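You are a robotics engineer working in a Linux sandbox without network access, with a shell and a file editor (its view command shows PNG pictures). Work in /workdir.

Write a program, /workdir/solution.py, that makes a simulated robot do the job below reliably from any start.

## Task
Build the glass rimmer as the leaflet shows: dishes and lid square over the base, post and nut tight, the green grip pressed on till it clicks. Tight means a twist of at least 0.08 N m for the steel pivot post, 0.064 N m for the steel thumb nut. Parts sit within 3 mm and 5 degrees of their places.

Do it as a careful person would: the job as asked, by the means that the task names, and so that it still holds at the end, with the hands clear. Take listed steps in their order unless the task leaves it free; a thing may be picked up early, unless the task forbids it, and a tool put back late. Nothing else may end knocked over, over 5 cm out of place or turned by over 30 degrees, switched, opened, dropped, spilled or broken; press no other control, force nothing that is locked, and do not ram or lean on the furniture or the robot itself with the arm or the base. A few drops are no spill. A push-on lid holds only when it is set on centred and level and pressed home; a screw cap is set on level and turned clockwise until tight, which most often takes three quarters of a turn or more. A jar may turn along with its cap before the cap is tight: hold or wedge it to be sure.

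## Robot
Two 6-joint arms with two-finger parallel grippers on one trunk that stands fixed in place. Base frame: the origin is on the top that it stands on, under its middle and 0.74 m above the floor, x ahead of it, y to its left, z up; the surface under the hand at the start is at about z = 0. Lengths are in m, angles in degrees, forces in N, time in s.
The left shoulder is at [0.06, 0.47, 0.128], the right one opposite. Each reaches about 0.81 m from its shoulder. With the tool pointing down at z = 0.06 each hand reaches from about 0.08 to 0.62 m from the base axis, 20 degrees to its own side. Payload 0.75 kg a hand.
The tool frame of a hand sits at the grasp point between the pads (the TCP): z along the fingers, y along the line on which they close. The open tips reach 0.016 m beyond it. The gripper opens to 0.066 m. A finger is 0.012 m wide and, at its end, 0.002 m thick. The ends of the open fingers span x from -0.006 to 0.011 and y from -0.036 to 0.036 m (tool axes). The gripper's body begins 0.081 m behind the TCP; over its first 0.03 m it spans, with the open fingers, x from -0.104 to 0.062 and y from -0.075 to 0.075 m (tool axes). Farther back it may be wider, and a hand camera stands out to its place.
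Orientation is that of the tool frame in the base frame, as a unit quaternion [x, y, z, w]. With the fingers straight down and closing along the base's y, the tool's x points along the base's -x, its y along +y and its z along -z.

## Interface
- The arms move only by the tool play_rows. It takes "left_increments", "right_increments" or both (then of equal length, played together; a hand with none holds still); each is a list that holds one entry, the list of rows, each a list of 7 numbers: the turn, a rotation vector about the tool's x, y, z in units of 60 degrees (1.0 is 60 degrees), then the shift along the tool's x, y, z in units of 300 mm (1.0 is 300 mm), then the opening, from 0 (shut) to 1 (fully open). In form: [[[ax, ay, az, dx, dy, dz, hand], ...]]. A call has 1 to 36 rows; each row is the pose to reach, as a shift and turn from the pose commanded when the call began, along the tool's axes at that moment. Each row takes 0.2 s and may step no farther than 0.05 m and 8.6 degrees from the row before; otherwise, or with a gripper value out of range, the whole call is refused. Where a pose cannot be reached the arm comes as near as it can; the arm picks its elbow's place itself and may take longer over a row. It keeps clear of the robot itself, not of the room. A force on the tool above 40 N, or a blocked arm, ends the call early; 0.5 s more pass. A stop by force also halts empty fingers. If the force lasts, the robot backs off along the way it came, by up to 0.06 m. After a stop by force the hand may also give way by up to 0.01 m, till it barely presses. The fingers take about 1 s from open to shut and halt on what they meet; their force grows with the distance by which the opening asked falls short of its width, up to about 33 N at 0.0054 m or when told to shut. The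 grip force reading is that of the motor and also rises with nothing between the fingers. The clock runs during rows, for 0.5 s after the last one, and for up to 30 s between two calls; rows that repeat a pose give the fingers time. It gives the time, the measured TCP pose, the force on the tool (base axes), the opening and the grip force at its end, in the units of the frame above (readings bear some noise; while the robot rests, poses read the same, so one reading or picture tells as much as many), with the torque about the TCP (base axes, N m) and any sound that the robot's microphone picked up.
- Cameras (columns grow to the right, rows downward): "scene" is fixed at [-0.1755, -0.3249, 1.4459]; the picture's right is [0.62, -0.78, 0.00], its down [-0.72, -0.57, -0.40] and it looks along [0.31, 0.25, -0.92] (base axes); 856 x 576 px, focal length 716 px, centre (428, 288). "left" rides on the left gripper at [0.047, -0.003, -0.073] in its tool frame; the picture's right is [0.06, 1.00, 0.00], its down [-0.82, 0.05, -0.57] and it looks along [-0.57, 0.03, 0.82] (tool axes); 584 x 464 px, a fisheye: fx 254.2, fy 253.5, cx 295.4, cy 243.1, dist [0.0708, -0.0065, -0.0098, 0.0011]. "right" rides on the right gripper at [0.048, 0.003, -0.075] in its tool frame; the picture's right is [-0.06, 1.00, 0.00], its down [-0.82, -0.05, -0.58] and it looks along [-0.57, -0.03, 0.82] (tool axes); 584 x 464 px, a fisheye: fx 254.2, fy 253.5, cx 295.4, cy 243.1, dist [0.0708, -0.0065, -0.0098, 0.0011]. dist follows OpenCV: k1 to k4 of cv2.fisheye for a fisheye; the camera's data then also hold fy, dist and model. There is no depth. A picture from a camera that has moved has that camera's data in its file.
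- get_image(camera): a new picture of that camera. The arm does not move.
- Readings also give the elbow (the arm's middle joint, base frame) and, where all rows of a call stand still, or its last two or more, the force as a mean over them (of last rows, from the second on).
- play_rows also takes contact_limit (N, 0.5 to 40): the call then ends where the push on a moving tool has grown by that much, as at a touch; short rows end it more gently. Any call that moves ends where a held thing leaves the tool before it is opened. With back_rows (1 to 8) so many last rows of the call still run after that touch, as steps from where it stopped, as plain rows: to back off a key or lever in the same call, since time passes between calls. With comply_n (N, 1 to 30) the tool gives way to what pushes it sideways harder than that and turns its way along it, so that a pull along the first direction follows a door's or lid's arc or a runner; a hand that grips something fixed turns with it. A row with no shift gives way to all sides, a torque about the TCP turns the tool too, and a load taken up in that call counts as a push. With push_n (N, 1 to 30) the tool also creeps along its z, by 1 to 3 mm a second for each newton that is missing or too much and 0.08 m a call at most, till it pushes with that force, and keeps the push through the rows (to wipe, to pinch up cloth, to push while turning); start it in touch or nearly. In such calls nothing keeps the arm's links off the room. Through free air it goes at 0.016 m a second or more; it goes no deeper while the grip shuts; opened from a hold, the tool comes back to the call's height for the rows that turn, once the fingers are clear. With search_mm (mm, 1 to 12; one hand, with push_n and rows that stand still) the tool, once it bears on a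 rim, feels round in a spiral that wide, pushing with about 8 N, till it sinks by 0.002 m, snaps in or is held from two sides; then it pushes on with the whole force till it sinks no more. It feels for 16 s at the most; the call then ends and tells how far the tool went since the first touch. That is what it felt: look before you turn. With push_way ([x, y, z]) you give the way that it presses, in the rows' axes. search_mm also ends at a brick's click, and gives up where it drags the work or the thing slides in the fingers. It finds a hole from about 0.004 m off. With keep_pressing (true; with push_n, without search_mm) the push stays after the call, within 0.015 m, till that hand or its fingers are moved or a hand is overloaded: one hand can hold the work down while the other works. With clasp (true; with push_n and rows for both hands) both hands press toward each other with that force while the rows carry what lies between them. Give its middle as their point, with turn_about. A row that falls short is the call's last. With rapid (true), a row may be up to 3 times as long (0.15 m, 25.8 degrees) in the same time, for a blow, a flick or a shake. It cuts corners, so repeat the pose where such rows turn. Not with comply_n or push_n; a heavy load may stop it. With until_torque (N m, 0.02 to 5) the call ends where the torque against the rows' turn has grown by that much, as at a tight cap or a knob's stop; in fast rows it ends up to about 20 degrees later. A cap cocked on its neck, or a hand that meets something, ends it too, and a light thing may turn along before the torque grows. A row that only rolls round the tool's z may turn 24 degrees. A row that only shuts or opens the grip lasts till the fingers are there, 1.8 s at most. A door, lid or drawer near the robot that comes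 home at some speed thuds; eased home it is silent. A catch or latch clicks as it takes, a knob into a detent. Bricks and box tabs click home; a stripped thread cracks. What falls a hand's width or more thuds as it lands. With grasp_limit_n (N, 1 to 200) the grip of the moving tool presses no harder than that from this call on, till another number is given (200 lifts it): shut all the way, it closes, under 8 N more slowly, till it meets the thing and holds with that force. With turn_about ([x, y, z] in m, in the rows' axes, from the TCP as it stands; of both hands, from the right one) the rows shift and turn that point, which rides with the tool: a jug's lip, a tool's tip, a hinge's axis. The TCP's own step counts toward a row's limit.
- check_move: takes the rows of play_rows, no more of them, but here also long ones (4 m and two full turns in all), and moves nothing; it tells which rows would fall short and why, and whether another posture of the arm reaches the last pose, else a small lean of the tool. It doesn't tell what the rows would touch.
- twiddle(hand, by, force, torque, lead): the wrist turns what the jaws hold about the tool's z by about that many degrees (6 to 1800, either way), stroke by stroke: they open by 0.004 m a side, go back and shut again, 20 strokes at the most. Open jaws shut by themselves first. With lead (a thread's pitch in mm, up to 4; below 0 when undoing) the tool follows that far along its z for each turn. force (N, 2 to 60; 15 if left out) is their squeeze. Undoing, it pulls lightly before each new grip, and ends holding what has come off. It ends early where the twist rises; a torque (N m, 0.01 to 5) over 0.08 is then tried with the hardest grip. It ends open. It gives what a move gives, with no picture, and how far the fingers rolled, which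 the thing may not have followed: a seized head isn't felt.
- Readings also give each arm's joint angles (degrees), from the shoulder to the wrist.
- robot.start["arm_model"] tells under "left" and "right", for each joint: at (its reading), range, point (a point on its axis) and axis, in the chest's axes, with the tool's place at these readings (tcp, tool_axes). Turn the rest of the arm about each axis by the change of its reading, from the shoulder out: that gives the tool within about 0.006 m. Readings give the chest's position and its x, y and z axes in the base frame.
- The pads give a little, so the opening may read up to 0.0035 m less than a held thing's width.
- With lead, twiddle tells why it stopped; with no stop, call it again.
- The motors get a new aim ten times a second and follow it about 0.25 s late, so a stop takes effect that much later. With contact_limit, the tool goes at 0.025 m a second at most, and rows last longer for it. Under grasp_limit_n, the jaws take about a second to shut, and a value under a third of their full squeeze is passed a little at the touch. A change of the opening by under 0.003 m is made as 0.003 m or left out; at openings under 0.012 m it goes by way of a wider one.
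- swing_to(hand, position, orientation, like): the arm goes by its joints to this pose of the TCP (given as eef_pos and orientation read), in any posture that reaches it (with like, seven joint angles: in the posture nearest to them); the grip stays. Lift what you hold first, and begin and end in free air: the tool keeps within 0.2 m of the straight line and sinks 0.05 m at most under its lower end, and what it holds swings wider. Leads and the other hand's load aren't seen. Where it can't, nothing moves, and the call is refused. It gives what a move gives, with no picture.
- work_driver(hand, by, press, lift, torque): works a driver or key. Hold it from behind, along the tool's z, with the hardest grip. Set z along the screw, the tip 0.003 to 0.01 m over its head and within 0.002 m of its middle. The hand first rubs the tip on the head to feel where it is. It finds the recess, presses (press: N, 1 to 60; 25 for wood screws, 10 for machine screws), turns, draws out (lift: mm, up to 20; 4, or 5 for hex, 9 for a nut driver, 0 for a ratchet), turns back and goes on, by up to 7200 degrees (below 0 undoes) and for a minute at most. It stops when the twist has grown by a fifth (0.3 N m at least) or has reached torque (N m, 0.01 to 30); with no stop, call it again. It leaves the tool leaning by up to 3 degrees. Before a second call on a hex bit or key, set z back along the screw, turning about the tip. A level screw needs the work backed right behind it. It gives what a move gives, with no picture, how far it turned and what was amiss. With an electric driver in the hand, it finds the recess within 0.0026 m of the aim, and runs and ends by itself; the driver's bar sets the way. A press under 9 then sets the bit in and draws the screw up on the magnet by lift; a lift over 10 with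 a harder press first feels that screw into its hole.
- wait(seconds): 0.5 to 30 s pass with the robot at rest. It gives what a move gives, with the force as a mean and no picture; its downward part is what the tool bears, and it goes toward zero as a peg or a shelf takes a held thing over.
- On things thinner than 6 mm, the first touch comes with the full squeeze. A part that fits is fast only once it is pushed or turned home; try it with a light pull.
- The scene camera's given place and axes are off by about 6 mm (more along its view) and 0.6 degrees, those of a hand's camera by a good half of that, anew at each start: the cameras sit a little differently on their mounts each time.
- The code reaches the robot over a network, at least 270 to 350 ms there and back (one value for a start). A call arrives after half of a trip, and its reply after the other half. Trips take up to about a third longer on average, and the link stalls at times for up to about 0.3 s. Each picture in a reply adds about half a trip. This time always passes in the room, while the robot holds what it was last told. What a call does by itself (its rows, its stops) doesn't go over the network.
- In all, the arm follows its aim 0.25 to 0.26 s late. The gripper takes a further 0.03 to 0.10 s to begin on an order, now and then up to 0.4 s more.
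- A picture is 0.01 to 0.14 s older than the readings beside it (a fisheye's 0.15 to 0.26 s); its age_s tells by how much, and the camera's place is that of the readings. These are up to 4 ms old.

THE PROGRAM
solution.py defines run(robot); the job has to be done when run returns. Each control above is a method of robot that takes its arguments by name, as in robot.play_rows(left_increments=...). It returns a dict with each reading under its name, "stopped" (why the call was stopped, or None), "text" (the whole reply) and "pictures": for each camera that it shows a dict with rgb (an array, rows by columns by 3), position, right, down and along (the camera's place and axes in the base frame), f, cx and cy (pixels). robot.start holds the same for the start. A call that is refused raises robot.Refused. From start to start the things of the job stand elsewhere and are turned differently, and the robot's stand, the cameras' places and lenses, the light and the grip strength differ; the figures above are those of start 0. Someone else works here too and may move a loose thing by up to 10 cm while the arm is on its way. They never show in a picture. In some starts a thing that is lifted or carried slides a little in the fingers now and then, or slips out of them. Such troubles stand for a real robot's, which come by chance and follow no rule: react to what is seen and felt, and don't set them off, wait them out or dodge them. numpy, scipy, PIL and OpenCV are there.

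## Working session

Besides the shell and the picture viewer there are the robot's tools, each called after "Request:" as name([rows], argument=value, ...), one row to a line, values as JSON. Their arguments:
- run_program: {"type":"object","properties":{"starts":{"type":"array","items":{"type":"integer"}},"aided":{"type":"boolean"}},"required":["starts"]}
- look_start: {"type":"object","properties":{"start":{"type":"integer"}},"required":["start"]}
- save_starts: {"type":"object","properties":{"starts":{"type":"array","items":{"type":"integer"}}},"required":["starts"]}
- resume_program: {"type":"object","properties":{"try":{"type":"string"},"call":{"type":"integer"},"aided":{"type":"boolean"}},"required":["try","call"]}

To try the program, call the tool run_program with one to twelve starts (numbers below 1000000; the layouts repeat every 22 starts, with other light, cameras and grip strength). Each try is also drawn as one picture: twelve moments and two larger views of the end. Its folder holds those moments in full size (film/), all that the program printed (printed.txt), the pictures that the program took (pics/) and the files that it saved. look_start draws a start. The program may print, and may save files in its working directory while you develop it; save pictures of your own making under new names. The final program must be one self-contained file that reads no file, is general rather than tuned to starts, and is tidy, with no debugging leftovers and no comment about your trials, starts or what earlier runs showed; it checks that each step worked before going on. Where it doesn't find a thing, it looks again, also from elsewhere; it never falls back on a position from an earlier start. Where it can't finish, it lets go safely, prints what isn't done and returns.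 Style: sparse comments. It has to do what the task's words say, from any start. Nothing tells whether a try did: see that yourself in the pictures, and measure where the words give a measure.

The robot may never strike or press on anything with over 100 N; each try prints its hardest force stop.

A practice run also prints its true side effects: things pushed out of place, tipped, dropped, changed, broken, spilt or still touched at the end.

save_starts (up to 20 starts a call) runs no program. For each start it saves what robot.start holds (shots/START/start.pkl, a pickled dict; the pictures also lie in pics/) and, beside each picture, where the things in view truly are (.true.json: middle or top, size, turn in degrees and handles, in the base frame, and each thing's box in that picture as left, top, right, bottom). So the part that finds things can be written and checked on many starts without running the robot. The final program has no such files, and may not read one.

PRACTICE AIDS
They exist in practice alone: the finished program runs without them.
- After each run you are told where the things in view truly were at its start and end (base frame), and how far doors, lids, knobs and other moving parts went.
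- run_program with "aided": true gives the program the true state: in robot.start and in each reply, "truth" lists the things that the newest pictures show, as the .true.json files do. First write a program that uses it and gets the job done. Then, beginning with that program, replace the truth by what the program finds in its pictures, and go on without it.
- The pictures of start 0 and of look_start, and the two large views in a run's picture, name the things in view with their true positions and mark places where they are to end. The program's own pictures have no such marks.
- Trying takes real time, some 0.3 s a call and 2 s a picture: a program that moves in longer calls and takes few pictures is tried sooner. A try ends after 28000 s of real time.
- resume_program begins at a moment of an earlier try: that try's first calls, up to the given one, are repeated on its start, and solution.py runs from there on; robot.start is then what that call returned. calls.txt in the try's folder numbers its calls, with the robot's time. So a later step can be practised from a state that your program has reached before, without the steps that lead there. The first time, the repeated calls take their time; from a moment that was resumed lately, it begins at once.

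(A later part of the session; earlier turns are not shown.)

```bash
cd /workdir && cat src/i_job.py src/z_run.py
```

```text
# ---------------------------------------------------------------- the job

HOME = upright((0.282, 0, 0), np.pi)
STUD_TOP, SHOULDER, POST_TOP, PEG_TOP = 0.018, 0.1, 0.1145, 0.118
SHOVE = doubts(0.0012, 0, 0, 0.6 * DEG)


class Job(Hands):

    def prepare(self):
        """Finds the parts, and each arm's errors from several views of the base."""
        for arm in self.arms:
            if not self.map.fit_mount(arm, self.robot.start["pictures"][arm.side]):
                self.park(arm)
                self.map.fit_mount(arm, arm.picture())
        for arm in self.arms[::-1]:
            self.survey(arm, STATIONS[0])
            for yaw, z in ((50, 0.08), (-45, 0.15), (-125, 0.07)):
                self.find(self.base)
                yaw *= DEG * arm.sign
                T = down(self.base.pose[:3, 3] + EZ * z - heading(yaw) * 0.04, yaw)
                out = (T[:3, 3] - arm.chain.points[0]) * (1, 1, 0)
                self.travel(arm, shifted(T, -unit(out) * max(0, norm(out) - 0.56)))
                self.base.lost = not self.track(self.map.shoot(arm), self.base)
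            for station in STATIONS[1:6]:
                self.survey(arm, station)

    def at_home(self, shift, turn):
        miss = gap(self.base.pose, HOME)
        return norm(miss[:2]) < shift and abs(miss[5]) < turn

    def centre_base(self):
        """Slides the base to where both arms reach the post well, with its lug towards the robot."""
        for _ in range(4):
            self.inspect(self.base)
            if self.at_home(0.015, 12 * DEG):
                return
            arm, way = self.plan.drag(self.base, HOME)
            self.take(arm, self.base, way)
            arm.move(shifted(HOME @ inv(self.base.hold), EZ * 0.001), 0.06, self.base.hold[:3, 3])
            self.let_go(arm, 0.02)
            arm.rise(0.04)
        raise Trouble("the base won't slide to the middle")

    def place(self, part, z):
        """The part's pose on the rimmer, with its underside at that height."""
        base, yaw = self.base.pose, yaw_of(self.base.pose)
        if part.kind in ("sponge", "grip"):
            at = (self.lid.pose if part.kind == "grip" else base)[:3, 3]
        else:
            at = apply(self.post.pose, EZ * z) if self.post.fitted else apply(base, PIVOT)
        return upright(np.r_[at[:2], z] - heading(yaw) * ARM_LENGTH * part.eyed, yaw)

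    def offset(self, part, z):
        """How far the part's hole is from its place at that height."""
        return apply(part.pose, PIVOT * part.eyed) - apply(self.place(part, z), PIVOT * part.eyed)

    def skew(self, part):
        return wrap(yaw_of(part.pose) - yaw_of(self.base.pose))

    def holding(self, arm, z, turn=0.0):
        """The tool pose that has the held part there, with the camera on the lug's side or so far round."""
        place = self.place(arm.held, z)
        T = place @ inv(arm.held.hold)
        return T if arm.held.eyed else turned(T, EZ * (yaw_of(place) + np.pi + turn - hand_yaw(T)), place[:3, 3])

    def height(self, arm):
        return apply(arm.tool() @ arm.held.hold, PIVOT * arm.held.eyed)[2]

    def view_rimmer(self, arm, z, check=True):
        arm.open(FULL)
        self.travel(arm, down(np.r_[apply(self.base.pose, PIVOT)[:2], z], yaw_of(self.base.pose) + np.pi))
        self.map.loosen(self.base, SHOVE)
        return self.look(arm, self.base if check else None)

    def bring(self, arm, z, turn=0.0):
        """Carries the held part over its place and looks for the rimmer there."""
        self.map.loosen(self.base, SHOVE)
        self.travel(arm, self.holding(arm, z, turn))
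        self.look(arm, self.base)

    def hover(self, arm, z, within, aside=np.zeros(3)):
        point = apply(arm.held.hold, PIVOT * arm.held.eyed)
        self.align(arm, lambda: shifted(self.holding(arm, z), -aside), self.base, within, point)

    def mate(self, arm, top, within=0.0007, clear=0.0027, passed=0.003):
        """Lowers the held part's hole over what ends at that height. If it catches, lifts it and aims anew."""
        drift, limit = np.zeros(3), top - passed
        for attempt in range(9):
            aside = drift + heading(attempt * 2.4) * 0.0006 * np.sqrt(max(0, attempt - 1))
            self.hover(arm, top + clear, within, aside)
            before = arm.tool() @ arm.held.hold
            arm.push(shifted(self.holding(arm, top - 0.009), -aside))
            drift = np.clip(0.7 * gap(before, arm.tool() @ arm.held.hold)[:3] * (1, 1, 0), -0.0015, 0.0015)
            self.map.loosen(self.base, SHOVE)
            if self.height(arm) < limit:
                return
            limit = max(limit, min(top, self.height(arm) - 0.005))
            arm.rise(max(0.003, top + clear - self.height(arm)), 0.03)
        raise Trouble(f"the {arm.held.name} won't go on")

    def fix(self, part, z, slack=0.0005):
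        """Checks that the part lies on the rimmer at about that height, and lets it ride with the base."""
        miss, place = self.offset(part, z), self.place(part, z)
        if norm(miss[:2]) > 0.008 or abs(miss[2]) > 0.005:
            raise Trouble(f"the {part.name} doesn't sit in its place")
        pose = turned(place, EZ * self.skew(part) * part.eyed, apply(place, PIVOT))
        self.map.put(part, pose, doubts(0.0003, slack, 0.2 * DEG, 0.2 * DEG) + swivel(part, 1.5 * DEG), fitted=True)

    def check(self, arm, part):
        self.map.loosen(self.base, SHOVE)
        self.look(arm, self.base)
        if not part.seen:
            raise Trouble(f"the {part.name} isn't to be seen in its place")

    def on_rimmer(self, part):
        """Looks whether a part that was last known over its place has stayed there, and notes where."""
        if part.pose is None or norm(self.offset(part, 0)[:2]) > 0.03:
            return False
        part.lost, part.fitted = True, False
        shot = self.view_rimmer(self.arms[part.kind != "spacer"], 0.15 if part.small else 0.17, part.small)
        blockers = self.blockers(part)
        heights = {"post": (0.0075, 0.01, 0.013), "nut": (0.101, 0.1045, 0.108), "grip": (0.108, 0.113),
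                   "spacer": (part.seat, SHOULDER)}.get(part.kind, (part.seat,))
        guesses = [(self.place(part, z), doubts(0.0015, 0.001, DEG, DEG)) for z in heights]
        if not part.small:
            spins = np.arange(-30, 30) * 6 * DEG if part.eyed else [0]
            poses = [turned(self.place(part, z), EZ * a, apply(self.base.pose, PIVOT))
                     for z in np.arange(part.seat, SHOULDER if part.eyed else 0.02, 0.008) for a in spins]
            guesses.append((likeliest(shot, part.shape, poses, blockers), doubts(0.005, 0.006, 5 * DEG, 4 * DEG)))
        fits = [search(shot, part.shape, T, doubt, blockers) for T, doubt in guesses]
        for fit in sorted(fits, key=lambda f: -f.worth):
            part.pose = fit.pose
            threaded = part.soft or norm(self.offset(part, 0)[:2]) < 0.005
            if fit.score > GOOD and threaded and has_colour(shot, part, fit.pose):
                self.map.put(part, fit.pose, doubts(0.001, 0.001, DEG, DEG), fitted=True)
                return True
        self.scan(shot)
        return False

    def screw(self, arm, part, tips, thickness, squeeze):
        """Turns the part stroke by stroke with the fingertips at that height, till the fingers slip on it."""
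        def around():
            T = down(self.place(part, tips)[:3, 3], hand_yaw(arm.tool()))
            return T @ frame(None, (-0.0005, 0, -TIP[2]))

        arm.open(thickness + 0.013)
        arm.move(shifted(around(), EZ * 0.008), 0.04)
        idle = np.mean([arm.roll(6 * DEG) for _ in range(13)][1:])
        for stroke in range(13):
            arm.roll(-150 * DEG - arm.rolled())
            self.map.loosen(self.base, SHOVE)
            self.map.loosen(part, doubts(0, 0.001, 0, 0))
            self.align(arm, around, self.base)
            arm.shut(min(200, squeeze + 3 * max(0, stroke - 8)))
            if abs(arm.width - thickness + 0.001) > 0.003:
                raise Trouble(f"the fingers missed the {part.name}")
            tight = False
            while arm.rolled() < 100 * DEG and not tight:
                tight = arm.roll(min(45 * DEG, 112 * DEG - arm.rolled())) > idle + 0.06 and np.mean([arm.roll(6 * DEG) for _ in range(9)]) > idle + 0.09
            arm.open(thickness + 0.013)
            if tight:
                self.check(arm, part)
                if part.pose[2, 3] < part.seat + 0.003:
                    return self.fix(part, part.seat)
            arm.rise(0.008, 0.04)
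        raise Trouble(f"the {part.name} doesn't get tight")

    def prop_base(self, arm):
        self.propping = arm
        self.go(arm, shifted(self.plan.prop(arm, self.base), EZ * 0.06))
        self.look(arm, self.base)
        arm.open(0)
        T = self.plan.prop(arm, self.base)
        arm.move(shifted(T, EZ * 0.012), 0.06)
        arm.push(shifted(T, -EZ * 0.008))
        self.map.loosen(self.base, 3 * SHOVE)

    def free_base(self):
        arm, self.propping = self.propping, None
        if arm:
            arm.rise(0.05)

    def fit_post(self, post, there):
        arm = self.plan.grasp(post)[0]
        self.view_rimmer(arm, 0.14 if there else 0.105)
        if not there:
            arm = self.pick(post)
        self.go(arm, shifted(self.plan.hub(arm), EZ * 0.02))
        self.prop_base(self.arms[arm is self.arms[0]])
        if there:
            self.view_rimmer(arm, 0.14)
        else:
            self.bring(arm, 0.05)
            self.mate(arm, STUD_TOP, 0.001, 0.007, -0.001)
            self.let_go(arm, 0.012)
        self.fix(post, min(post.pose[2, 3], STUD_TOP - 0.005), 0.002)
        self.check(arm, post)
        self.screw(arm, post, 0.078, 0.014, 200)
        arm.rise(0.06)
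        self.park(arm)
        self.free_base()

    def fit_sponge(self, sponge, there):
        arm, sponge.fitted = self.arms[1], False
        if not there:
            arm = self.pick(sponge)
            obstacles = self.plan.obstacles(arm, [sponge, self.base], 0.01)
            turn, = cheapest([(self.plan.strain(arm, self.holding(arm, sponge.seat, a), obstacles, 0.035), a)
                              for a in np.arange(24) * 15 * DEG], "no way to lay the sponge in")
            self.bring(arm, 0.05, turn)
            self.align(arm, lambda: self.holding(arm, 0.031, turn), self.base)
            arm.move(self.holding(arm, sponge.seat + 0.003, turn), 0.03)
            self.let_go(arm, 0.029 - arm.width)
            arm.rise(0.04)
        self.centre_sponge(arm, sponge)

    def centre_sponge(self, arm, sponge):
        """Spreads the fingers in the sponge's hole till it lies in the middle of the base."""
        for _ in range(5):
            arm.open(FULL)
            self.travel(*self.plan.viewpoint(sponge, arms=[arm]))
            self.map.loosen(sponge, doubts(0.003, 0.002, DEG, 0))
            self.map.loosen(self.base, SHOVE)
            self.track(self.look(arm, sponge), self.base)
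            miss = self.offset(sponge, sponge.seat)
            if norm(miss[:2]) < 0.0018 and miss[2] < 0.005:
                return self.fix(sponge, sponge.seat + 0.002, 0.001)
            obstacles = self.plan.obstacles(arm, [sponge, self.base], 0.003)
            inside = lambda yaw: down(self.base.pose[:3, 3] + EZ * 0.016, yaw) @ frame(None, -TIP)
            across = np.arctan2(miss[1], miss[0]) + np.pi / 2
            yaw, = cheapest([(self.plan.strain(arm, inside(across + a + b), obstacles, 0.04) + 9 * b * b, across + a + b)
                             for a in (0, np.pi) for b in (0, 0.3, -0.3, 0.6, -0.6)], "no way to centre the sponge")
            arm.open(0.02)
            self.travel(arm, shifted(inside(yaw), EZ * 0.03))
            self.align(arm, lambda: inside(yaw), self.base)
            arm.open(0.041)
            arm.open(0.025)
            arm.rise(0.04)
        raise Trouble("the sponge won't lie in the middle")

    def take_again(self, part):
        arm, way = self.plan.grasp(part)
        self.take(arm, part, way, self.base)
        return arm

    def fit_ring(self, part, there):
        """Threads a dish, a spacer or the lid on the post."""
        if there and part.small and part.pose[2, 3] < part.seat + 0.004:
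            return self.fix(part, part.seat)
        if there:
            arm = self.take_again(part)
            arm.move(self.holding(arm, self.height(arm) + 0.002), 0.03, apply(part.hold, PIVOT * part.eyed))
        else:
            arm = self.pick(part)
            self.bring(arm, 0.135)
        if self.height(arm) > POST_TOP - 0.003:
            self.mate(arm, POST_TOP, 0.0015, 0.0035)
        if self.height(arm) > SHOULDER - 0.003:
            self.mate(arm, SHOULDER, passed=0.002)
        if self.height(arm) > part.seat + 0.008:
            arm.push(self.holding(arm, part.seat + 0.005), 0.04)
        self.look(arm, self.base, refit=False)
        arm.push(self.holding(arm, part.seat - 0.001))
        self.let_go(arm, 0.014)
        self.fix(part, part.seat)
        self.square(arm, part)
        arm.rise(0.135 - arm.tool()[2, 3])

    def square(self, arm, part):
        """Swings a dish by its ring till it is over the base."""
        for _ in range(5):
            self.check(arm, part)
            if not part.eyed or abs(self.skew(part)) < 0.7 * DEG:
                return
            arm.shut()
            before, pivot = arm.tool(), apply(part.pose, PIVOT)
            arm.settle(turned(before, -EZ * self.skew(part), pivot), 0.002, 0.003, 0.4 * DEG)
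            part.pose = turned(part.pose, EZ * gap(before, arm.tool())[5], pivot)
            self.fix(part, part.seat)
            arm.open(0.043)

    def fit_nut(self, nut, there):
        arm = self.arms[0]
        if there:
            self.view_rimmer(arm, 0.15)
        else:
            arm = self.pick(nut)
            self.bring(arm, 0.14)
            self.mate(arm, POST_TOP, passed=0.004)
            self.let_go(arm, 0.012)
        self.fix(nut, min(nut.pose[2, 3], POST_TOP - 0.0065), 0.002)
        self.check(arm, nut)
        self.screw(arm, nut, nut.seat + 0.008, 0.03, 12)
        arm.rise(0.04)

    def fit_grip(self, grip, there):
        """Sets the grip on its peg and presses it home with the shut fingertips."""
        arm = self.arms[1]
        if not there:
            if any(abs(self.skew(p)) > 5 * DEG for p in self.parts if p.eyed):
                self.square_up()
            arm = self.pick(grip)
            self.map.loosen(self.lid, swivel(self.lid, DEG))
            self.bring(arm, 0.14)
            arm.clicked = False
            self.mate(arm, PEG_TOP)
            self.let_go(arm, 0.016)
            arm.rise(0.035)
        self.fix(grip, grip.pose[2, 3], 0.002)
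        above = lambda z: down(self.place(grip, grip.seat + grip.height + z)[:3, 3], yaw_of(self.base.pose) + np.pi) @ frame(None, -TIP)
        self.travel(arm, above(0.03))
        self.check(arm, grip)
        if not arm.clicked:
            arm.open(0)
            arm.move(above(0.014), 0.05)
            arm.settle(above(0.014), 0.0015, 0.003)
            arm.push(above(-0.002))
            arm.press()
            arm.rise(0.04)
        if not arm.clicked:
            raise Trouble("the grip doesn't click")
        self.fix(grip, grip.seat, 0.001)

    def measure_skews(self):
        """Looks along the lug at the stack's two sides, to see how far each layer has swung."""
        arm, T = self.plan.side_view(self.base)
        arm.open(FULL)
        self.travel(arm, T)
        self.map.loosen(self.base, SHOVE)
        shot = self.look(arm)
        if not (self.track(shot, self.base, alone=True) or self.track(shot, self.base)):
            self.base.lost = True
            raise Trouble("the rimmer isn't where it was")
        layers = [p for p in self.parts if p.eyed]
        poses = [turned(self.place(p, p.seat), EZ * self.skew(p), apply(self.base.pose, PIVOT)) for p in layers]
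        poses = rough_stack(shot, [side_shape(p, 0.2) for p in layers], poses)
        poses = fit_stack(shot, [side_shape(p, 1) for p in layers], poses)
        for part, T in zip(layers[1:], poses[1:]):
            x, y, _ = PIVOT - apply(inv(poses[0]), T[:3, 3])
            part.pose = turned(part.pose, EZ * (np.arctan2(y, x) - self.skew(part)), apply(part.pose, PIVOT))
            self.fix(part, part.seat)
        if self.grip.fitted:
            self.grip.pose = self.place(self.grip, self.grip.seat)
        return layers[1:]

    def nudge(self, part, short):
        """Pushes a layer back with the straight edge of the shut fingers. Returns how far short of square it stopped."""
        inward = yaw_of(self.base.pose) + np.sign(self.skew(part)) * np.pi / 2
        clear = 0.012 + ARM_LENGTH * max(abs(self.skew(p)) for p in self.parts if p.eyed)

        def beside(distance):
            at = self.base.pose[:3, 3] - heading(inward) * (RIM + distance) + EZ * (part.seat + min(0.008, part.height - 0.009))
            return down(at, inward, 20 * DEG) @ frame(None, -np.array(BLADE[0]))

        arm, = cheapest([(self.plan.strain(a, beside(clear + 0.01), self.plan.obstacles(a), 0), a) for a in self.arms],
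                        f"no way to nudge the {part.name}")
        left = lambda: heading(inward) @ (apply(beside(0), BLADE[0]) - apply(arm.tool(), BLADE[0]))
        arm.open(FULL)
        self.travel(arm, beside(clear + 0.02))
        self.look(arm, self.base)
        arm.open(0)
        arm.move(beside(clear), 0.04)
        arm.move(beside(short + 0.0015), 0.01)
        for _ in range(6):
            if left() > short + 0.0005:
                arm.creep(heading(inward) * 0.7 * (left() - short))
        reached = left()
        arm.move(beside(clear + 0.02), 0.05)
        self.map.loosen(self.base, SHOVE)
        return reached

    def square_up(self):
        """Nudges the layers square from the bottom up. What a nudge leaves over tells how far the next must go."""
        short = {1: 0.003, -1: 0.003}
        self.find(self.base)
        layers = self.measure_skews()
        for _ in range(14):
            part = next((p for p in layers if abs(self.skew(p)) > DEG), None)
            if not part:
                return
            side = np.sign(self.skew(part))
            reached = self.nudge(part, short[side])
            self.measure_skews()
            short[side] = np.clip(reached - side * self.skew(part) * ARM_LENGTH, -0.004, 0.006)
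        raise Trouble(f"the {part.name} won't lie square")

    def fit(self, part):
        if part is self.base:
            self.centre_base()
        else:
            self.find(self.base)
            if not self.at_home(0.05, 30 * DEG) and not self.post.fitted:
                self.centre_base()
            there = self.on_rimmer(part)
            if not there:
                self.inspect(part)
            steps = {"post": self.fit_post, "sponge": self.fit_sponge, "nut": self.fit_nut, "grip": self.fit_grip}
            steps.get(part.kind, self.fit_ring)(part, there)
        part.done = True

    def disengage(self, arm):
        """Lets go of a part that is caught in its place, and lifts any other clear of the rimmer."""
        part = arm.held
        top = {"base": np.inf, "post": STUD_TOP, "sponge": 0.02, "nut": POST_TOP, "grip": PEG_TOP}.get(part.kind, 0)
        part.pose = arm.tool() @ part.hold
        if arm.width < 0.0005:
            self.forget(arm)
            arm.rise(0.02)
        elif part is self.base or norm(self.offset(part, 0)[:2]) < 0.015:
            if self.height(arm) < top - 0.002:
                self.let_go(arm, 0.014)
            else:
                arm.rise(max(0.01, 0.135 - self.height(arm)), 0.04)

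    def recover(self):
        """Gets both hands empty and clear after a step has gone wrong."""
        for arm in sorted(self.arms, key=lambda a: a is self.propping):
            if arm.held:
                arm.send([arm.command] * 4)
                self.disengage(arm)
            if arm is self.propping:
                self.free_base()
            if not arm.held:
                arm.open(max(arm.grip * FULL, min(FULL, arm.width + 0.014)))
            self.park(arm)
        for arm in self.arms:
            if arm.held:
                self.find(self.base)
                self.look(arm)
                self.set_down(arm)
                self.park(arm)

    def attempt(self, step, *arguments):
        for attempt in range(8):
            try:
                if attempt:
                    self.recover()
                if attempt in (3, 6):
                    self.look_afresh()
                return step(*arguments)
            except Exception as trouble:
                print(f"Trouble: {trouble}.")
        raise Trouble("a step failed again and again")

    def build(self):
        if self.base.pose is None:
            self.attempt(self.prepare)
        for part in self.parts:
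            if not part.done:
                self.attempt(self.fit, part)
        self.attempt(self.square_up)


def run(robot):
    job = Job(robot)
    try:
        job.build()
        print("The rimmer is built.")
    except Trouble:
        print("Not done:", ", ".join([p.name for p in job.parts if not p.done] + ["squaring the dishes and the lid"]))
    try:
        job.attempt(job.recover)
    except Trouble:
        print("The hands couldn't be drawn clear.")
```

```bash
cd /workdir && cat src/f_find.py src/d_arm.py
```

```text
# ---------------------------------------------------------------- finding parts in a picture

GOOD, FAIR, FAINT = 0.47, 0.42, 0.27


def search(shot, shape, T, doubt, blockers=(), starts=2):
    """Tries the shape all over the range of doubt round T and refines the best guesses."""
    spread, axes = np.linalg.eigh(doubt[:3, :3])
    pixel = norm(T[:3, 3] - shot.pose[:3, 3]) / shot.focal[0]
    reach = np.clip(3 * np.sqrt(spread), 1e-5, 0.03)
    step = max(2.5 * pixel, (reach.prod() / 250) ** (1 / 3))
    moves = lattice(*[(r, step) if r > step / 2 else (0, 1) for r in reach]) @ axes.T
    support = sweep(shot, shape, T, np.pad(moves, ((0, 0), (0, 3))), float(np.clip(round(0.7 * step / pixel), 2, 5)), blockers)
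    fits = []
    for _ in range(starts):
        i = support.argmax()
        if support[i] >= 0:
            fits.append(refine(shot, shape, shifted(T, moves[i]), doubt, T, blockers, 2, (2.5, 1.4, 0.8)))
            support[np.linalg.norm(moves - moves[i], axis=1) < max(1.5 * step, 6 * pixel)] = -1
    fit = max(fits, key=lambda f: f.worth)
    if shape.lug and doubt[5, 5] > (2 * DEG) ** 2:
        spins = lattice((min(np.pi, 3 * doubt[5, 5] ** 0.5), 2 * DEG)) * fit.pose[:3, 2]
        best = spins[sweep(shot, shape.lug, fit.pose, np.c_[0 * spins, spins], 2, blockers).argmax()]
        fits = fit, refine(shot, shape, nudged(fit.pose, np.r_[0, 0, 0, best]), doubt, T, blockers, 2, (2.5, 1.4, 0.8))
        fit = max(fits, key=lambda f: f.worth)
    fit = refine(shot, shape, fit.pose, doubt, T, blockers, 1.2)
    return refine(shot, shape, fit.pose, doubt, T, blockers)


def likeliest(shot, shape, poses, blockers):
    def support(T):
        keep, rows, uv, normal = visible_edges(shot, shape, T, blockers)
        return keep.any() and edge_support(shot, uv[keep], normal[keep], 2) @ rows[keep, 6] / (rows[keep, 6].sum() + 10)
    return max(poses, key=support)


def has_colour(shot, part, T):
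    uv = shot.project(apply(T, part.core))
    uv = uv[shot.sees(uv)]
    if len(uv) < 6:
        return False
    r, g, b = np.median(sample(shot.rgb, uv), axis=0) + 4.0
    usual = np.median(shot.rgb[::8, ::8].mean(2)[shot.hidden[::8, ::8] == 0]) + 4
    values = np.log(r / g), np.log(g / b), (r + g + b) / 3 / usual
    return all(low <= v <= high for v, (low, high) in zip(values, COLOURS[part.colour]))


def hollowness(shot, part, T):
    """How much darker the middle of the end that faces the camera is than the rest of that end."""
    face = part.height * (apply(inv(T), shot.pose[:3, 3])[2] > part.height / 2)
    rings = shot.project(apply(T, [Shape().circle(0, r, face, 12).edges[:, :3] for r in (0.0015, 0.008)]))
    bore, around = sample(shot.rgb, rings).mean(2) + 8
    return (1 - np.median(bore) / np.percentile(around, 15)) * shot.sees(rings).all()


def unmistakable(shot, part, fit, blockers):
    """Whether the fit shows what tells the part from lookalikes: the nut's dark bore, a lug, a closed outline."""
    if part.kind == "nut":
        toppled = part.pose is not None and abs(fit.pose[2, 2]) < 0.25 and fit.score > 0.52 and fit.seen > 0.9
        return hollowness(shot, part, fit.pose) > 0.41 or toppled and closure(shot, part.shape, fit.pose, blockers) > 0.2
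    if part.eyed:
        return fit.score > GOOD and lug_support(shot, part.shape, fit.pose) > (0.37 if part.kind == "lid" else 0.3)
    return fit.score > GOOD and closure(shot, part.shape, fit.pose, blockers) > (0.17 if part.kind == "post" else 0.24 * part.small)


def plan_view(shot, z, step, reach):
    """The picture's edges as seen from straight above level z: their pixels, doubled directions and visibility."""
    eye = shot.pose[:3, 3]
    reach += 1.3 * (eye[2] - z)
    x, y = (np.arange(min(high - 0.05, max(low, c - reach)), max(low + 0.05, min(high, c + reach)), step) for c, (low, high) in zip(eye, AREA))
    uv = shot.project(np.stack(np.broadcast_arrays(x[:, None], y[None], z), -1))
    flat, seen = sample(shot.smooth(0.6), uv), cv2.erode(shot.sees(uv).astype(np.float32), np.ones((3, 3)))
    slope = cv2.Sobel(flat, -1, 0, 1, scale=0.25) + 1j * cv2.Sobel(flat, -1, 1, 0, scale=0.25)
    field = (slope ** 2).sum(2)
    return uv, field * seen / (np.abs(field) + 80), seen


def offsets(reach, step):
    along = np.arange(-int(reach / step), int(reach / step) + 1) * step
    return along[:, None] + 1j * along


def gather(image, kernel):
    return cv2.filter2D(image.astype(np.float32), -1, kernel.astype(np.float32), borderType=0)


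def round_spots(shot, z, radii, step, blur):
    """Pixels at the middles of round outlines of these radii at level z."""
    uv, field, seen = plan_view(shot, z, step, radii[-1])
    offset, best = offsets(radii[-1] + 2 * blur, step), np.zeros(seen.shape, np.float32)
    for radius in radii:
        ring = np.exp(-0.5 * ((np.abs(offset) - radius) / blur) ** 2)
        ring /= ring.sum()
        twice = ring * np.exp(2j * np.angle(offset))
        along = gather(field.real, twice.real) + gather(field.imag, twice.imag)
        best = np.maximum(best, along / np.maximum(gather(seen, ring), 0.75))
    peaks = (best > 0.1) & (best == ndimage.maximum_filter(best, int(1.2 * radii[0] / step)))
    return list(uv[peaks][np.argsort(-best[peaks])][:14])


def rod_spots(shot, z):
    """Pixels and headings of pairs of straight edges at level z that are as long and as far apart as the post's."""
    uv, field, _ = plan_view(shot, z, 0.0015, 0)
    yaws, strength = np.arange(36) * 5 * DEG, []
    for yaw in yaws:
        offset, along = offsets(0.09, 0.0015) * np.exp(-1j * yaw), -(field * np.exp(-2j * yaw)).real
        lines = [np.exp(-0.5 * ((offset.imag - side) / 0.002) ** 2) * (np.abs(np.abs(offset.real) - middle) < half)
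                 for side in (-0.0075, 0.0075) for middle, half in ((0, 0.036), (0.075, 0.015))]
        left, beyond_left, right, beyond_right = (gather(along, line / line.sum()) for line in lines)
        strength.append(np.minimum(left - np.maximum(beyond_left, 0), right - np.maximum(beyond_right, 0)))
    best, yaw = np.max(strength, 0), yaws[np.argmax(strength, 0)]
    peaks = (best > 0.1) & (best == ndimage.maximum_filter(best, 21))
    order = np.argsort(-best[peaks])[:4]
    return list(zip(uv[peaks][order], yaw[peaks][order]))


def lowest(part, pose):
    return apply(pose, part.shape.edges[:, :3])[:, 2].min()


def postures(part):
    """The ways in which a part may lie: flat, leaning on something, on its side or on its head."""
    moved = part.pose is not None
    leans = {"base": [], "grip": [(90, 12)], "post": [], "spacer": [(28, 8), (52, 10), (88, 12)],
             "nut": [(28, 8), (52, 10), (88, 12), (180, 1)] + [(150, 8)] * moved}.get(part.kind, [(13, 8), (26, 10)] * moved)
    return [np.eye(3)] + [rot(heading(2 * np.pi * k / n) * tilt * DEG) for tilt, n in leans for k in range(n)]


def recognise(shot, part, uv, ground, blockers=(), thorough=False):
    """Fits of the part with its middle at about that pixel, the best first."""
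    def resting(R):
        T = frame(R, -R @ part.middle)
        lift = part.middle[2] * R[2, 2] + part.radius * norm(R[:2, 2]) if part.eyed else -lowest(part, T)
        return shifted(T, shot.on_level(uv, ground + lift - 0.006 * norm(R[:2, 2])))

    def best_shift(T):
        moves = np.pad(lattice((0.005, 0.0017), (0.005, 0.0017)), ((0, 0), (0, 4)))
        support = sweep(shot, part.shape, T, moves, 1.5, blockers)
        return support.max(), shifted(T, moves[support.argmax(), :3])

    def fitted(T, tilt):
        fit = search(shot, part.shape, T, doubts(0.003, 0.005, tilt, 2 if part.eyed else tilt), blockers, 1)
        fit.sure = unmistakable(shot, part, fit, blockers)
        fit.worth += 0.15 * fit.sure
        return fit

    flat, *others = map(resting, postures(part))
    if not has_colour(shot, part, flat):
        return []
    fits = [fitted(best_shift(flat)[1], 2.5 * DEG)]
    fits[0].worth += 0.04
    if thorough or not fits[0].sure:
        fits += [fitted(T, 9 * DEG) for _, T in sorted(map(best_shift, others), key=lambda t: -t[0])[:5 if thorough or part.kind == "nut" else 2]]
    return sorted([f for f in fits if f.score > FAIR and f.seen > 0.55 and has_colour(shot, part, f.pose)], key=lambda f: -f.worth)


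def fallen(shot, post, blockers):
    """Fits of the post lying on its side, or with one end on something, the best first."""
    fits = []
    for (uv, yaw), end, tilt in product(rod_spots(shot, 0.014), (90, -90), (94, 80, 106)):
        across = heading(yaw + end * DEG)
        R = rot(across * tilt * DEG)
        T = frame(R, -R[:, 2] * 0.055)
        T = shifted(T, shot.on_level(uv, 0.004 - lowest(post, T)))
        moves = lattice((0.021, 0.002), (0.003, 0.0015)) @ [R[:, 2], across]
        T = shifted(T, moves[sweep(shot, post.shape, T, np.pad(moves, ((0, 0), (0, 3))), 1.5, blockers).argmax()])
        fit = search(shot, post.shape, T, doubts(0.004, 0.005, 5 * DEG, 4 * DEG), blockers, 1)
        fit.sure = fit.score > FAIR - 0.03 and fit.seen > 0.85 and closure(shot, post.shape, fit.pose, blockers) > 0.1
        if fit.sure and has_colour(shot, post, fit.pose) and room(placed(fit.pose, post.balls)) > -0.005:
            fits.append(fit)
    return sorted(fits, key=lambda f: -f.worth)[:3]


def leaning(shot, post, stud, blockers):
    """The fit, if there is one, of the post hanging askew on its stud."""
    poses = [frame(rot(heading(a) * tilt * DEG), stud + EZ * 0.016) for tilt in (0, 8, 13, 18, 23, 28) for a in np.arange(30) * 12 * DEG]
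    fit = search(shot, post.shape, likeliest(shot, post.shape, poses, blockers), doubts(0.003, 0.003, 4 * DEG, 4 * DEG), blockers)
    fit.sure = fit.score > FAIR - 0.03 and fit.seen > 0.7 and closure(shot, post.shape, fit.pose, blockers) > 0.1
    return [fit] if fit.sure and tilt_of(fit.pose) > 6 * DEG and has_colour(shot, post, fit.pose) else []


def rough_stack(shot, shapes, poses):
    """Swings each layer round the post to where its sides show in the picture."""
    pivot, angles, depths = apply(poses[0], PIVOT), np.arange(-75, 76) * 0.2 * DEG, np.arange(-6, 7) * 0.001
    ray, support = unit((poses[0] - shot.pose)[:3, 3] * (1, 1, 0)), []
    for shape, T in zip(shapes, poses):
        moves = np.array([gap(T, turned(T, EZ * a, pivot)) for a in angles])
        support.append([sweep(shot, shape, shifted(T, ray * d), moves, 1) for d in depths])
    best = np.max(support, 2).sum(0).argmax()
    return [shifted(turned(T, EZ * angles[row[best].argmax()], pivot), ray * depths[best]) for T, row in zip(poses, support)]


def fit_stack(shot, shapes, poses):
    """Fits the layers together. They share one tilt and height, which takes out the camera's roll."""
    shared = np.vstack([lever((T - poses[0])[:3, 3]) for T in poses])
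    aside = np.r_[poses[0][:3, 1], 0, 0, 0] * 0.004
    own = doubts(0.0005, 0, 0, 0) + np.outer(aside, aside)
    doubt = shared @ doubts(0.004, 0.004, 1.5 * DEG, 0) @ shared.T + np.kron(np.eye(len(poses)), own)
    now = poses
    for scatter, slack in ((1.5, 1), (0, 0.1)):
        information, evidence = [], []
        for shape, T, U in zip(shapes, poses, now):
            fit = refine(shot, shape, U, slack * doubts(0.001, 0.001, 0.7 * DEG, 1e-4), U, (), scatter)
            if fit.score < FAINT:
                raise Trouble("the layers can't be told apart")
            soften = np.linalg.inv(np.eye(6) + fit.information @ doubts(0.00015, 0.0003, 0.15 * DEG, 0))
            information.append(soften @ fit.information)
            evidence.extend(soften @ (fit.information @ gap(T, fit.pose) + fit.pull))
        steps = doubt @ np.linalg.solve(np.eye(len(doubt)) + block_diag(*information) @ doubt, evidence)
        now = [nudged(T, step) for T, step in zip(poses, steps.reshape(-1, 6))]
    return now


# ---------------------------------------------------------------- the arms

class Arm:
    """One soft arm. Poses are true ones: the readings, corrected by what the camera has shown."""

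    STIFFNESS = np.array([45, 260, 230, 10, 37, 10])

    def __init__(self, robot, side):
        self.robot, self.side = robot, side
        self.chain = Chain(robot.start, side)
        self.errors = np.zeros(16)
        self.sign = 1 if side == "left" else -1
        self.mount = self.held = None
        self.clicked = False
        self.read(robot.start)
        self.command, self.grip = self.q.copy(), min(1.0, self.width / FULL)
        self.sag = np.array([-0.1, -0.6, -0.1, 0.5, 0, -0.2]) * DEG
        self.play = np.array([0.35, 0.7, 0.35, 0.15, 0.25, 0.25]) * DEG
        self.unsure = np.ones(6, bool)

    def read(self, reply):
        get = lambda key: reply[f"{self.side}_{key}"]
        self.reading = frame(Rotation.from_quat(get("orientation")).as_matrix(), get("eef_pos"))
        rough = np.array(get("joint angles"))[Chain.JOINTS] * DEG
        fine = self.chain.inverse(self.reading, rough)
        self.q = rough if fine is None or np.abs(fine - rough).max() > DEG else fine
        self.width, self.force, self.reply = get("grip_width"), np.array(get("force")), reply

    def influence(self, q):
        """How offsets, bending under gravity and passing errors change each joint's angle."""
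        T, J = self.chain.forward(q)
        moment = lambda back: -(J[2] + np.cross(J[3:].T, -back * T[:3, 2])[:, 2])
        hand, wrist = moment(0.1), moment(0.2)
        load = np.r_[0, (hand[1:3] + wrist[1:3]) / 2, hand[3:5], 0]
        return np.c_[np.eye(6), np.diag(load)[:, 1:5], np.eye(6)]

    def true_joints(self, q):
        return q + self.influence(q) @ self.errors

    def tool(self, q=None):
        return self.chain.forward(self.true_joints(self.q if q is None else q))[0]

    def solve(self, T, guess=None, margin=3 * DEG):
        """Joint readings that put the tool at T, or None."""
        if guess is None:
            out = T[:3, 3] - 0.2 * T[:3, 2] - self.chain.points[0]
            guess = np.array([np.arctan2(out[1], out[0]) * self.chain.axes[0][2], 0.2, 1.5, 0, 1.5, 0])
            guess[5] = rotvec(self.chain.forward(guess)[0][:3, :3].T @ T[:3, :3])[2] * self.chain.spin
            guess = self.chain.inverse(T, guess)
            if guess is None:
                return None
            guess = wrap(guess)
        true = self.chain.inverse(T, guess)
        if true is None:
            return None
        q = true - self.influence(true - self.influence(true) @ self.errors) @ self.errors
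        inside = (q > self.chain.limits[:, 0] + margin).all() and (q < self.chain.limits[:, 1] - margin).all()
        return q if inside and q[4] > 9 * DEG + margin and abs(q[3]) < 80 * DEG else None

    def may_go(self, T):
        """Close to the arm's own foot, asks the robot whether it would go there."""
        inward = (self.chain.points[0] - T[:3, 3]) * (1, 1, 0)
        if norm(inward) > 0.25:
            return True
        goal = shifted(self.chain.forward(self.solve(T) + self.sag)[0], 0.006 * unit(inward))
        rows = [self.row(inv(self.chain.forward(self.command)[0]) @ goal)]
        return "no clear posture" not in self.robot.check_move(**{f"{self.side}_increments": [rows]})["text"]

    def row(self, move):
        return [float(v) for v in (*rotvec(move[:3, :3]) / DEG / 60, *move[:3, 3] / 0.3, self.grip)]

    def play_rows(self, rows, **options):
        self.read(self.robot.play_rows(**{f"{self.side}_increments": [rows]}, **options))
        heard = [line for line in self.reply["text"].split("\n") if line.startswith("heard")]
        self.clicked |= any("snap" in line or "click" in line for line in heard)
        if self.reply["stopped"]:
            self.lose_command()
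            raise Trouble(f"the {self.side} arm stopped: {self.reply['stopped']}")

    def send(self, commands, **options):
        """Plays joint commands as rows of the tool."""
        poses, last = [], self.command
        for c in commands:
            step = gap(self.chain.forward(last)[0], self.chain.forward(c)[0])
            n = int(max(norm(step[:3]) / 0.045, norm(step[3:]) / (8.2 * DEG))) + 1
            poses += [last + (c - last) * (k + 1) / n for k in range(n)]
            last = c
        for i in range(0, len(poses), 36):
            origin = inv(self.chain.forward(self.command)[0])
            self.play_rows([self.row(origin @ self.chain.forward(c)[0]) for c in poses[i:i + 36]], **options)
            self.command = poses[i:i + 36][-1]

    def rolled(self):
        return self.command[5] * self.chain.spin

    def roll(self, angle):
        """Turns the last joint alone, clockwise as seen from above. Returns the torque against it."""
        turns = np.linspace(0, angle, int(abs(angle) / (23 * DEG)) + 2)[1:] / DEG / 60
        self.play_rows([[0, 0, float(a), 0, 0, 0, self.grip] for a in turns])
        self.command = self.command + np.eye(6)[5] * angle * self.chain.spin
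        return self.reply[f"{self.side}_wrist_torque"][2]

    def lose_command(self):
        self.command = self.q.copy()
        self.unsure[:] = True

    def follow(self, path):
        """Leads each joint along the path by as much as its friction makes it trail."""
        lead, last, commands = self.command - self.q, self.q, []
        way, run = np.zeros(6), np.zeros(6)
        while len(commands) < len(path) or np.abs(wanted - lead).max() > 1e-4:
            q = path[min(len(commands), len(path) - 1)]
            moving = np.abs(q - last) > 0.002 * DEG
            run = np.where(moving & (np.sign(q - last) != way), 0, run) + np.abs(q - last)
            way = np.where(moving, np.sign(q - last), way)
            wanted = np.where(way != 0, self.sag + way * self.play, lead)
            lead = lead + np.clip(wanted - lead, -0.35 * DEG, 0.35 * DEG)
            commands.append(q + lead)
            last = q
        before = self.q
        self.send(commands)
        return way * ((np.abs(self.q - before) > 0.15 * DEG) & (run > 0.15 * DEG))

    def learn(self, way):
        surprise = np.clip(self.command - self.q - self.sag - way * self.play, -2 * DEG, 2 * DEG) * np.abs(way)
        self.sag += surprise * np.where(self.unsure, 0.9, 0.4)
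        self.play = np.clip(self.play + 0.15 * way * surprise * ~self.unsure, 0.05 * DEG, 1.1 * DEG)
        self.unsure &= way == 0

    def line(self, goal, speed, point=(0, 0, 0), begin=None):
        """Joint readings that take a point which rides with the tool to the goal, in an arc round the shoulder."""
        begin = self.q if begin is None else begin
        step = gap(self.tool(begin), goal)
        end = self.solve(goal, begin, 0) if norm(step[:3]) < 0.12 and norm(step[3:]) < 15 * DEG else None
        end = self.solve(goal) if end is None else end
        if end is None:
            raise Trouble(f"the {self.side} arm can't reach {np.round(goal[:3, 3], 2)}")
        a, b = (apply(T, point) - self.chain.points[0] for T in (self.tool(begin), goal))
        n = int(1.5 * max(norm(b - a) / (0.2 * speed), np.abs(end - begin).max() / (7.5 * DEG))) + 3
        a, b = (np.array([np.arctan2(p[1], p[0]), norm(p[:2]), p[2]]) for p in (a, b))
        path = []
        for t in (1 - np.cos(np.linspace(0, np.pi, n + 1)[1:-1])) / 2:
            guess, (angle, radius, z) = begin + t * (end - begin), a + t * (b - a)
            R = self.tool(guess)[:3, :3]
            q = self.solve(frame(R, self.chain.points[0] + heading(angle) * radius + EZ * z - R @ point), guess)
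            path.append(guess if q is None else q)
        return path + [end]

    def move(self, goal, speed=0.2, point=(0, 0, 0)):
        for _ in range(3):
            way = self.follow(self.line(goal, speed, point))
            miss = gap(self.tool(), goal)
            if norm(miss[:3]) < 0.02 and norm(miss[3:]) < 6 * DEG:
                return self.learn(way)
            self.command = self.q + self.sag + way * self.play
            self.unsure[:] = True
        raise Trouble(f"the {self.side} arm doesn't get to {np.round(goal[:3, 3], 2)}")

    def rise(self, height, speed=0.06):
        self.move(shifted(self.tool(), EZ * height), speed)

    def push(self, goal, speed=0.02):
        """Goes towards the goal, expecting that something may be in the way."""
        self.follow(self.line(goal, speed))

    def creep(self, shift):
        """Goes on a little the way it was going."""
        step = np.linalg.solve(self.chain.forward(self.q)[1], np.r_[shift, 0, 0, 0])
        self.send([self.command + step / 2, self.command + step])

    def press(self):
        """Bears straight down, harder and harder till something clicks, leading each joint by what its load needs."""
        rest = self.command
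        for force in (7, 13, 18, 22, 25, 28, 31):
            if self.clicked or norm(self.force) > 35:
                break
            lead = force * self.chain.forward(self.q)[1][2] / self.STIFFNESS
            self.send(np.linspace(self.command, rest - lead, 4)[1:])
        self.send(np.linspace(self.command, rest, 5)[1:])

    def settle(self, goal, across=0.0007, height=0.0015, lean=0.8 * DEG, point=(0, 0, 0)):
        """Closes the last millimetres, moving as few joints as will do, since each one sticks and slips."""
        scale = np.array([across, across, height, lean, lean, lean])
        jitter = np.array([0.05, 0.15, 0.2, 0.2, 0.15, 0.2]) * DEG
        creep = np.zeros(6)
        for _ in range(8):
            T, J = self.chain.forward(self.true_joints(self.q))
            L = lever(T[:3, :3] @ point) / scale[:, None]
            miss, J = L @ gap(T, goal), L @ J
            if max(norm(miss[:2]), abs(miss[2]), norm(miss[3:5]), abs(miss[5])) < 1:
                return True
            plans = []
            for code in range(1, 64):
                use = np.array([code >> j & 1 for j in range(6)], bool)
                step = np.zeros(6)
                step[use] = np.linalg.lstsq(J[:, use], miss, rcond=None)[0]
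                plans.append((norm(miss - J @ step) ** 2 + norm(J[:, use] * jitter[use]) ** 2, code, step))
            step = min(plans)[2]
            way, before = np.sign(step), self.q
            lead = self.sag + way * (self.play - 0.05 * DEG)
            held = self.command - self.q
            lead = np.where((creep == way) & (way * (held - lead) > -np.abs(step)), held - 0.5 * step + way * 0.05 * DEG, lead)
            target = np.where(way != 0, self.q + step + lead, self.command)
            n = int(np.clip(np.abs(target - self.command).max() / (0.3 * DEG), 2, 8))
            begin = self.command
            self.send([begin + (target - begin) * np.sin(np.pi / 2 * (k + 1) / n) for k in range(n)])
            moved = way * (self.q - before) > 0.1 * DEG
            creep = way * ~moved
            self.learn(way * moved)
        return False

    def open(self, width):
        if abs(width - self.grip * FULL) > 0.001:
            self.grip = float(np.clip(width / FULL, 0, 1))
            self.send([self.command] * int(2 + 5 * abs(width - self.width) / FULL))

    def shut(self, force=200):
        self.grip = 0.0
        self.send([self.command] * 4, grasp_limit_n=force)

    def picture(self):
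        return self.robot.get_image(camera=self.side)["pictures"][self.side]
```

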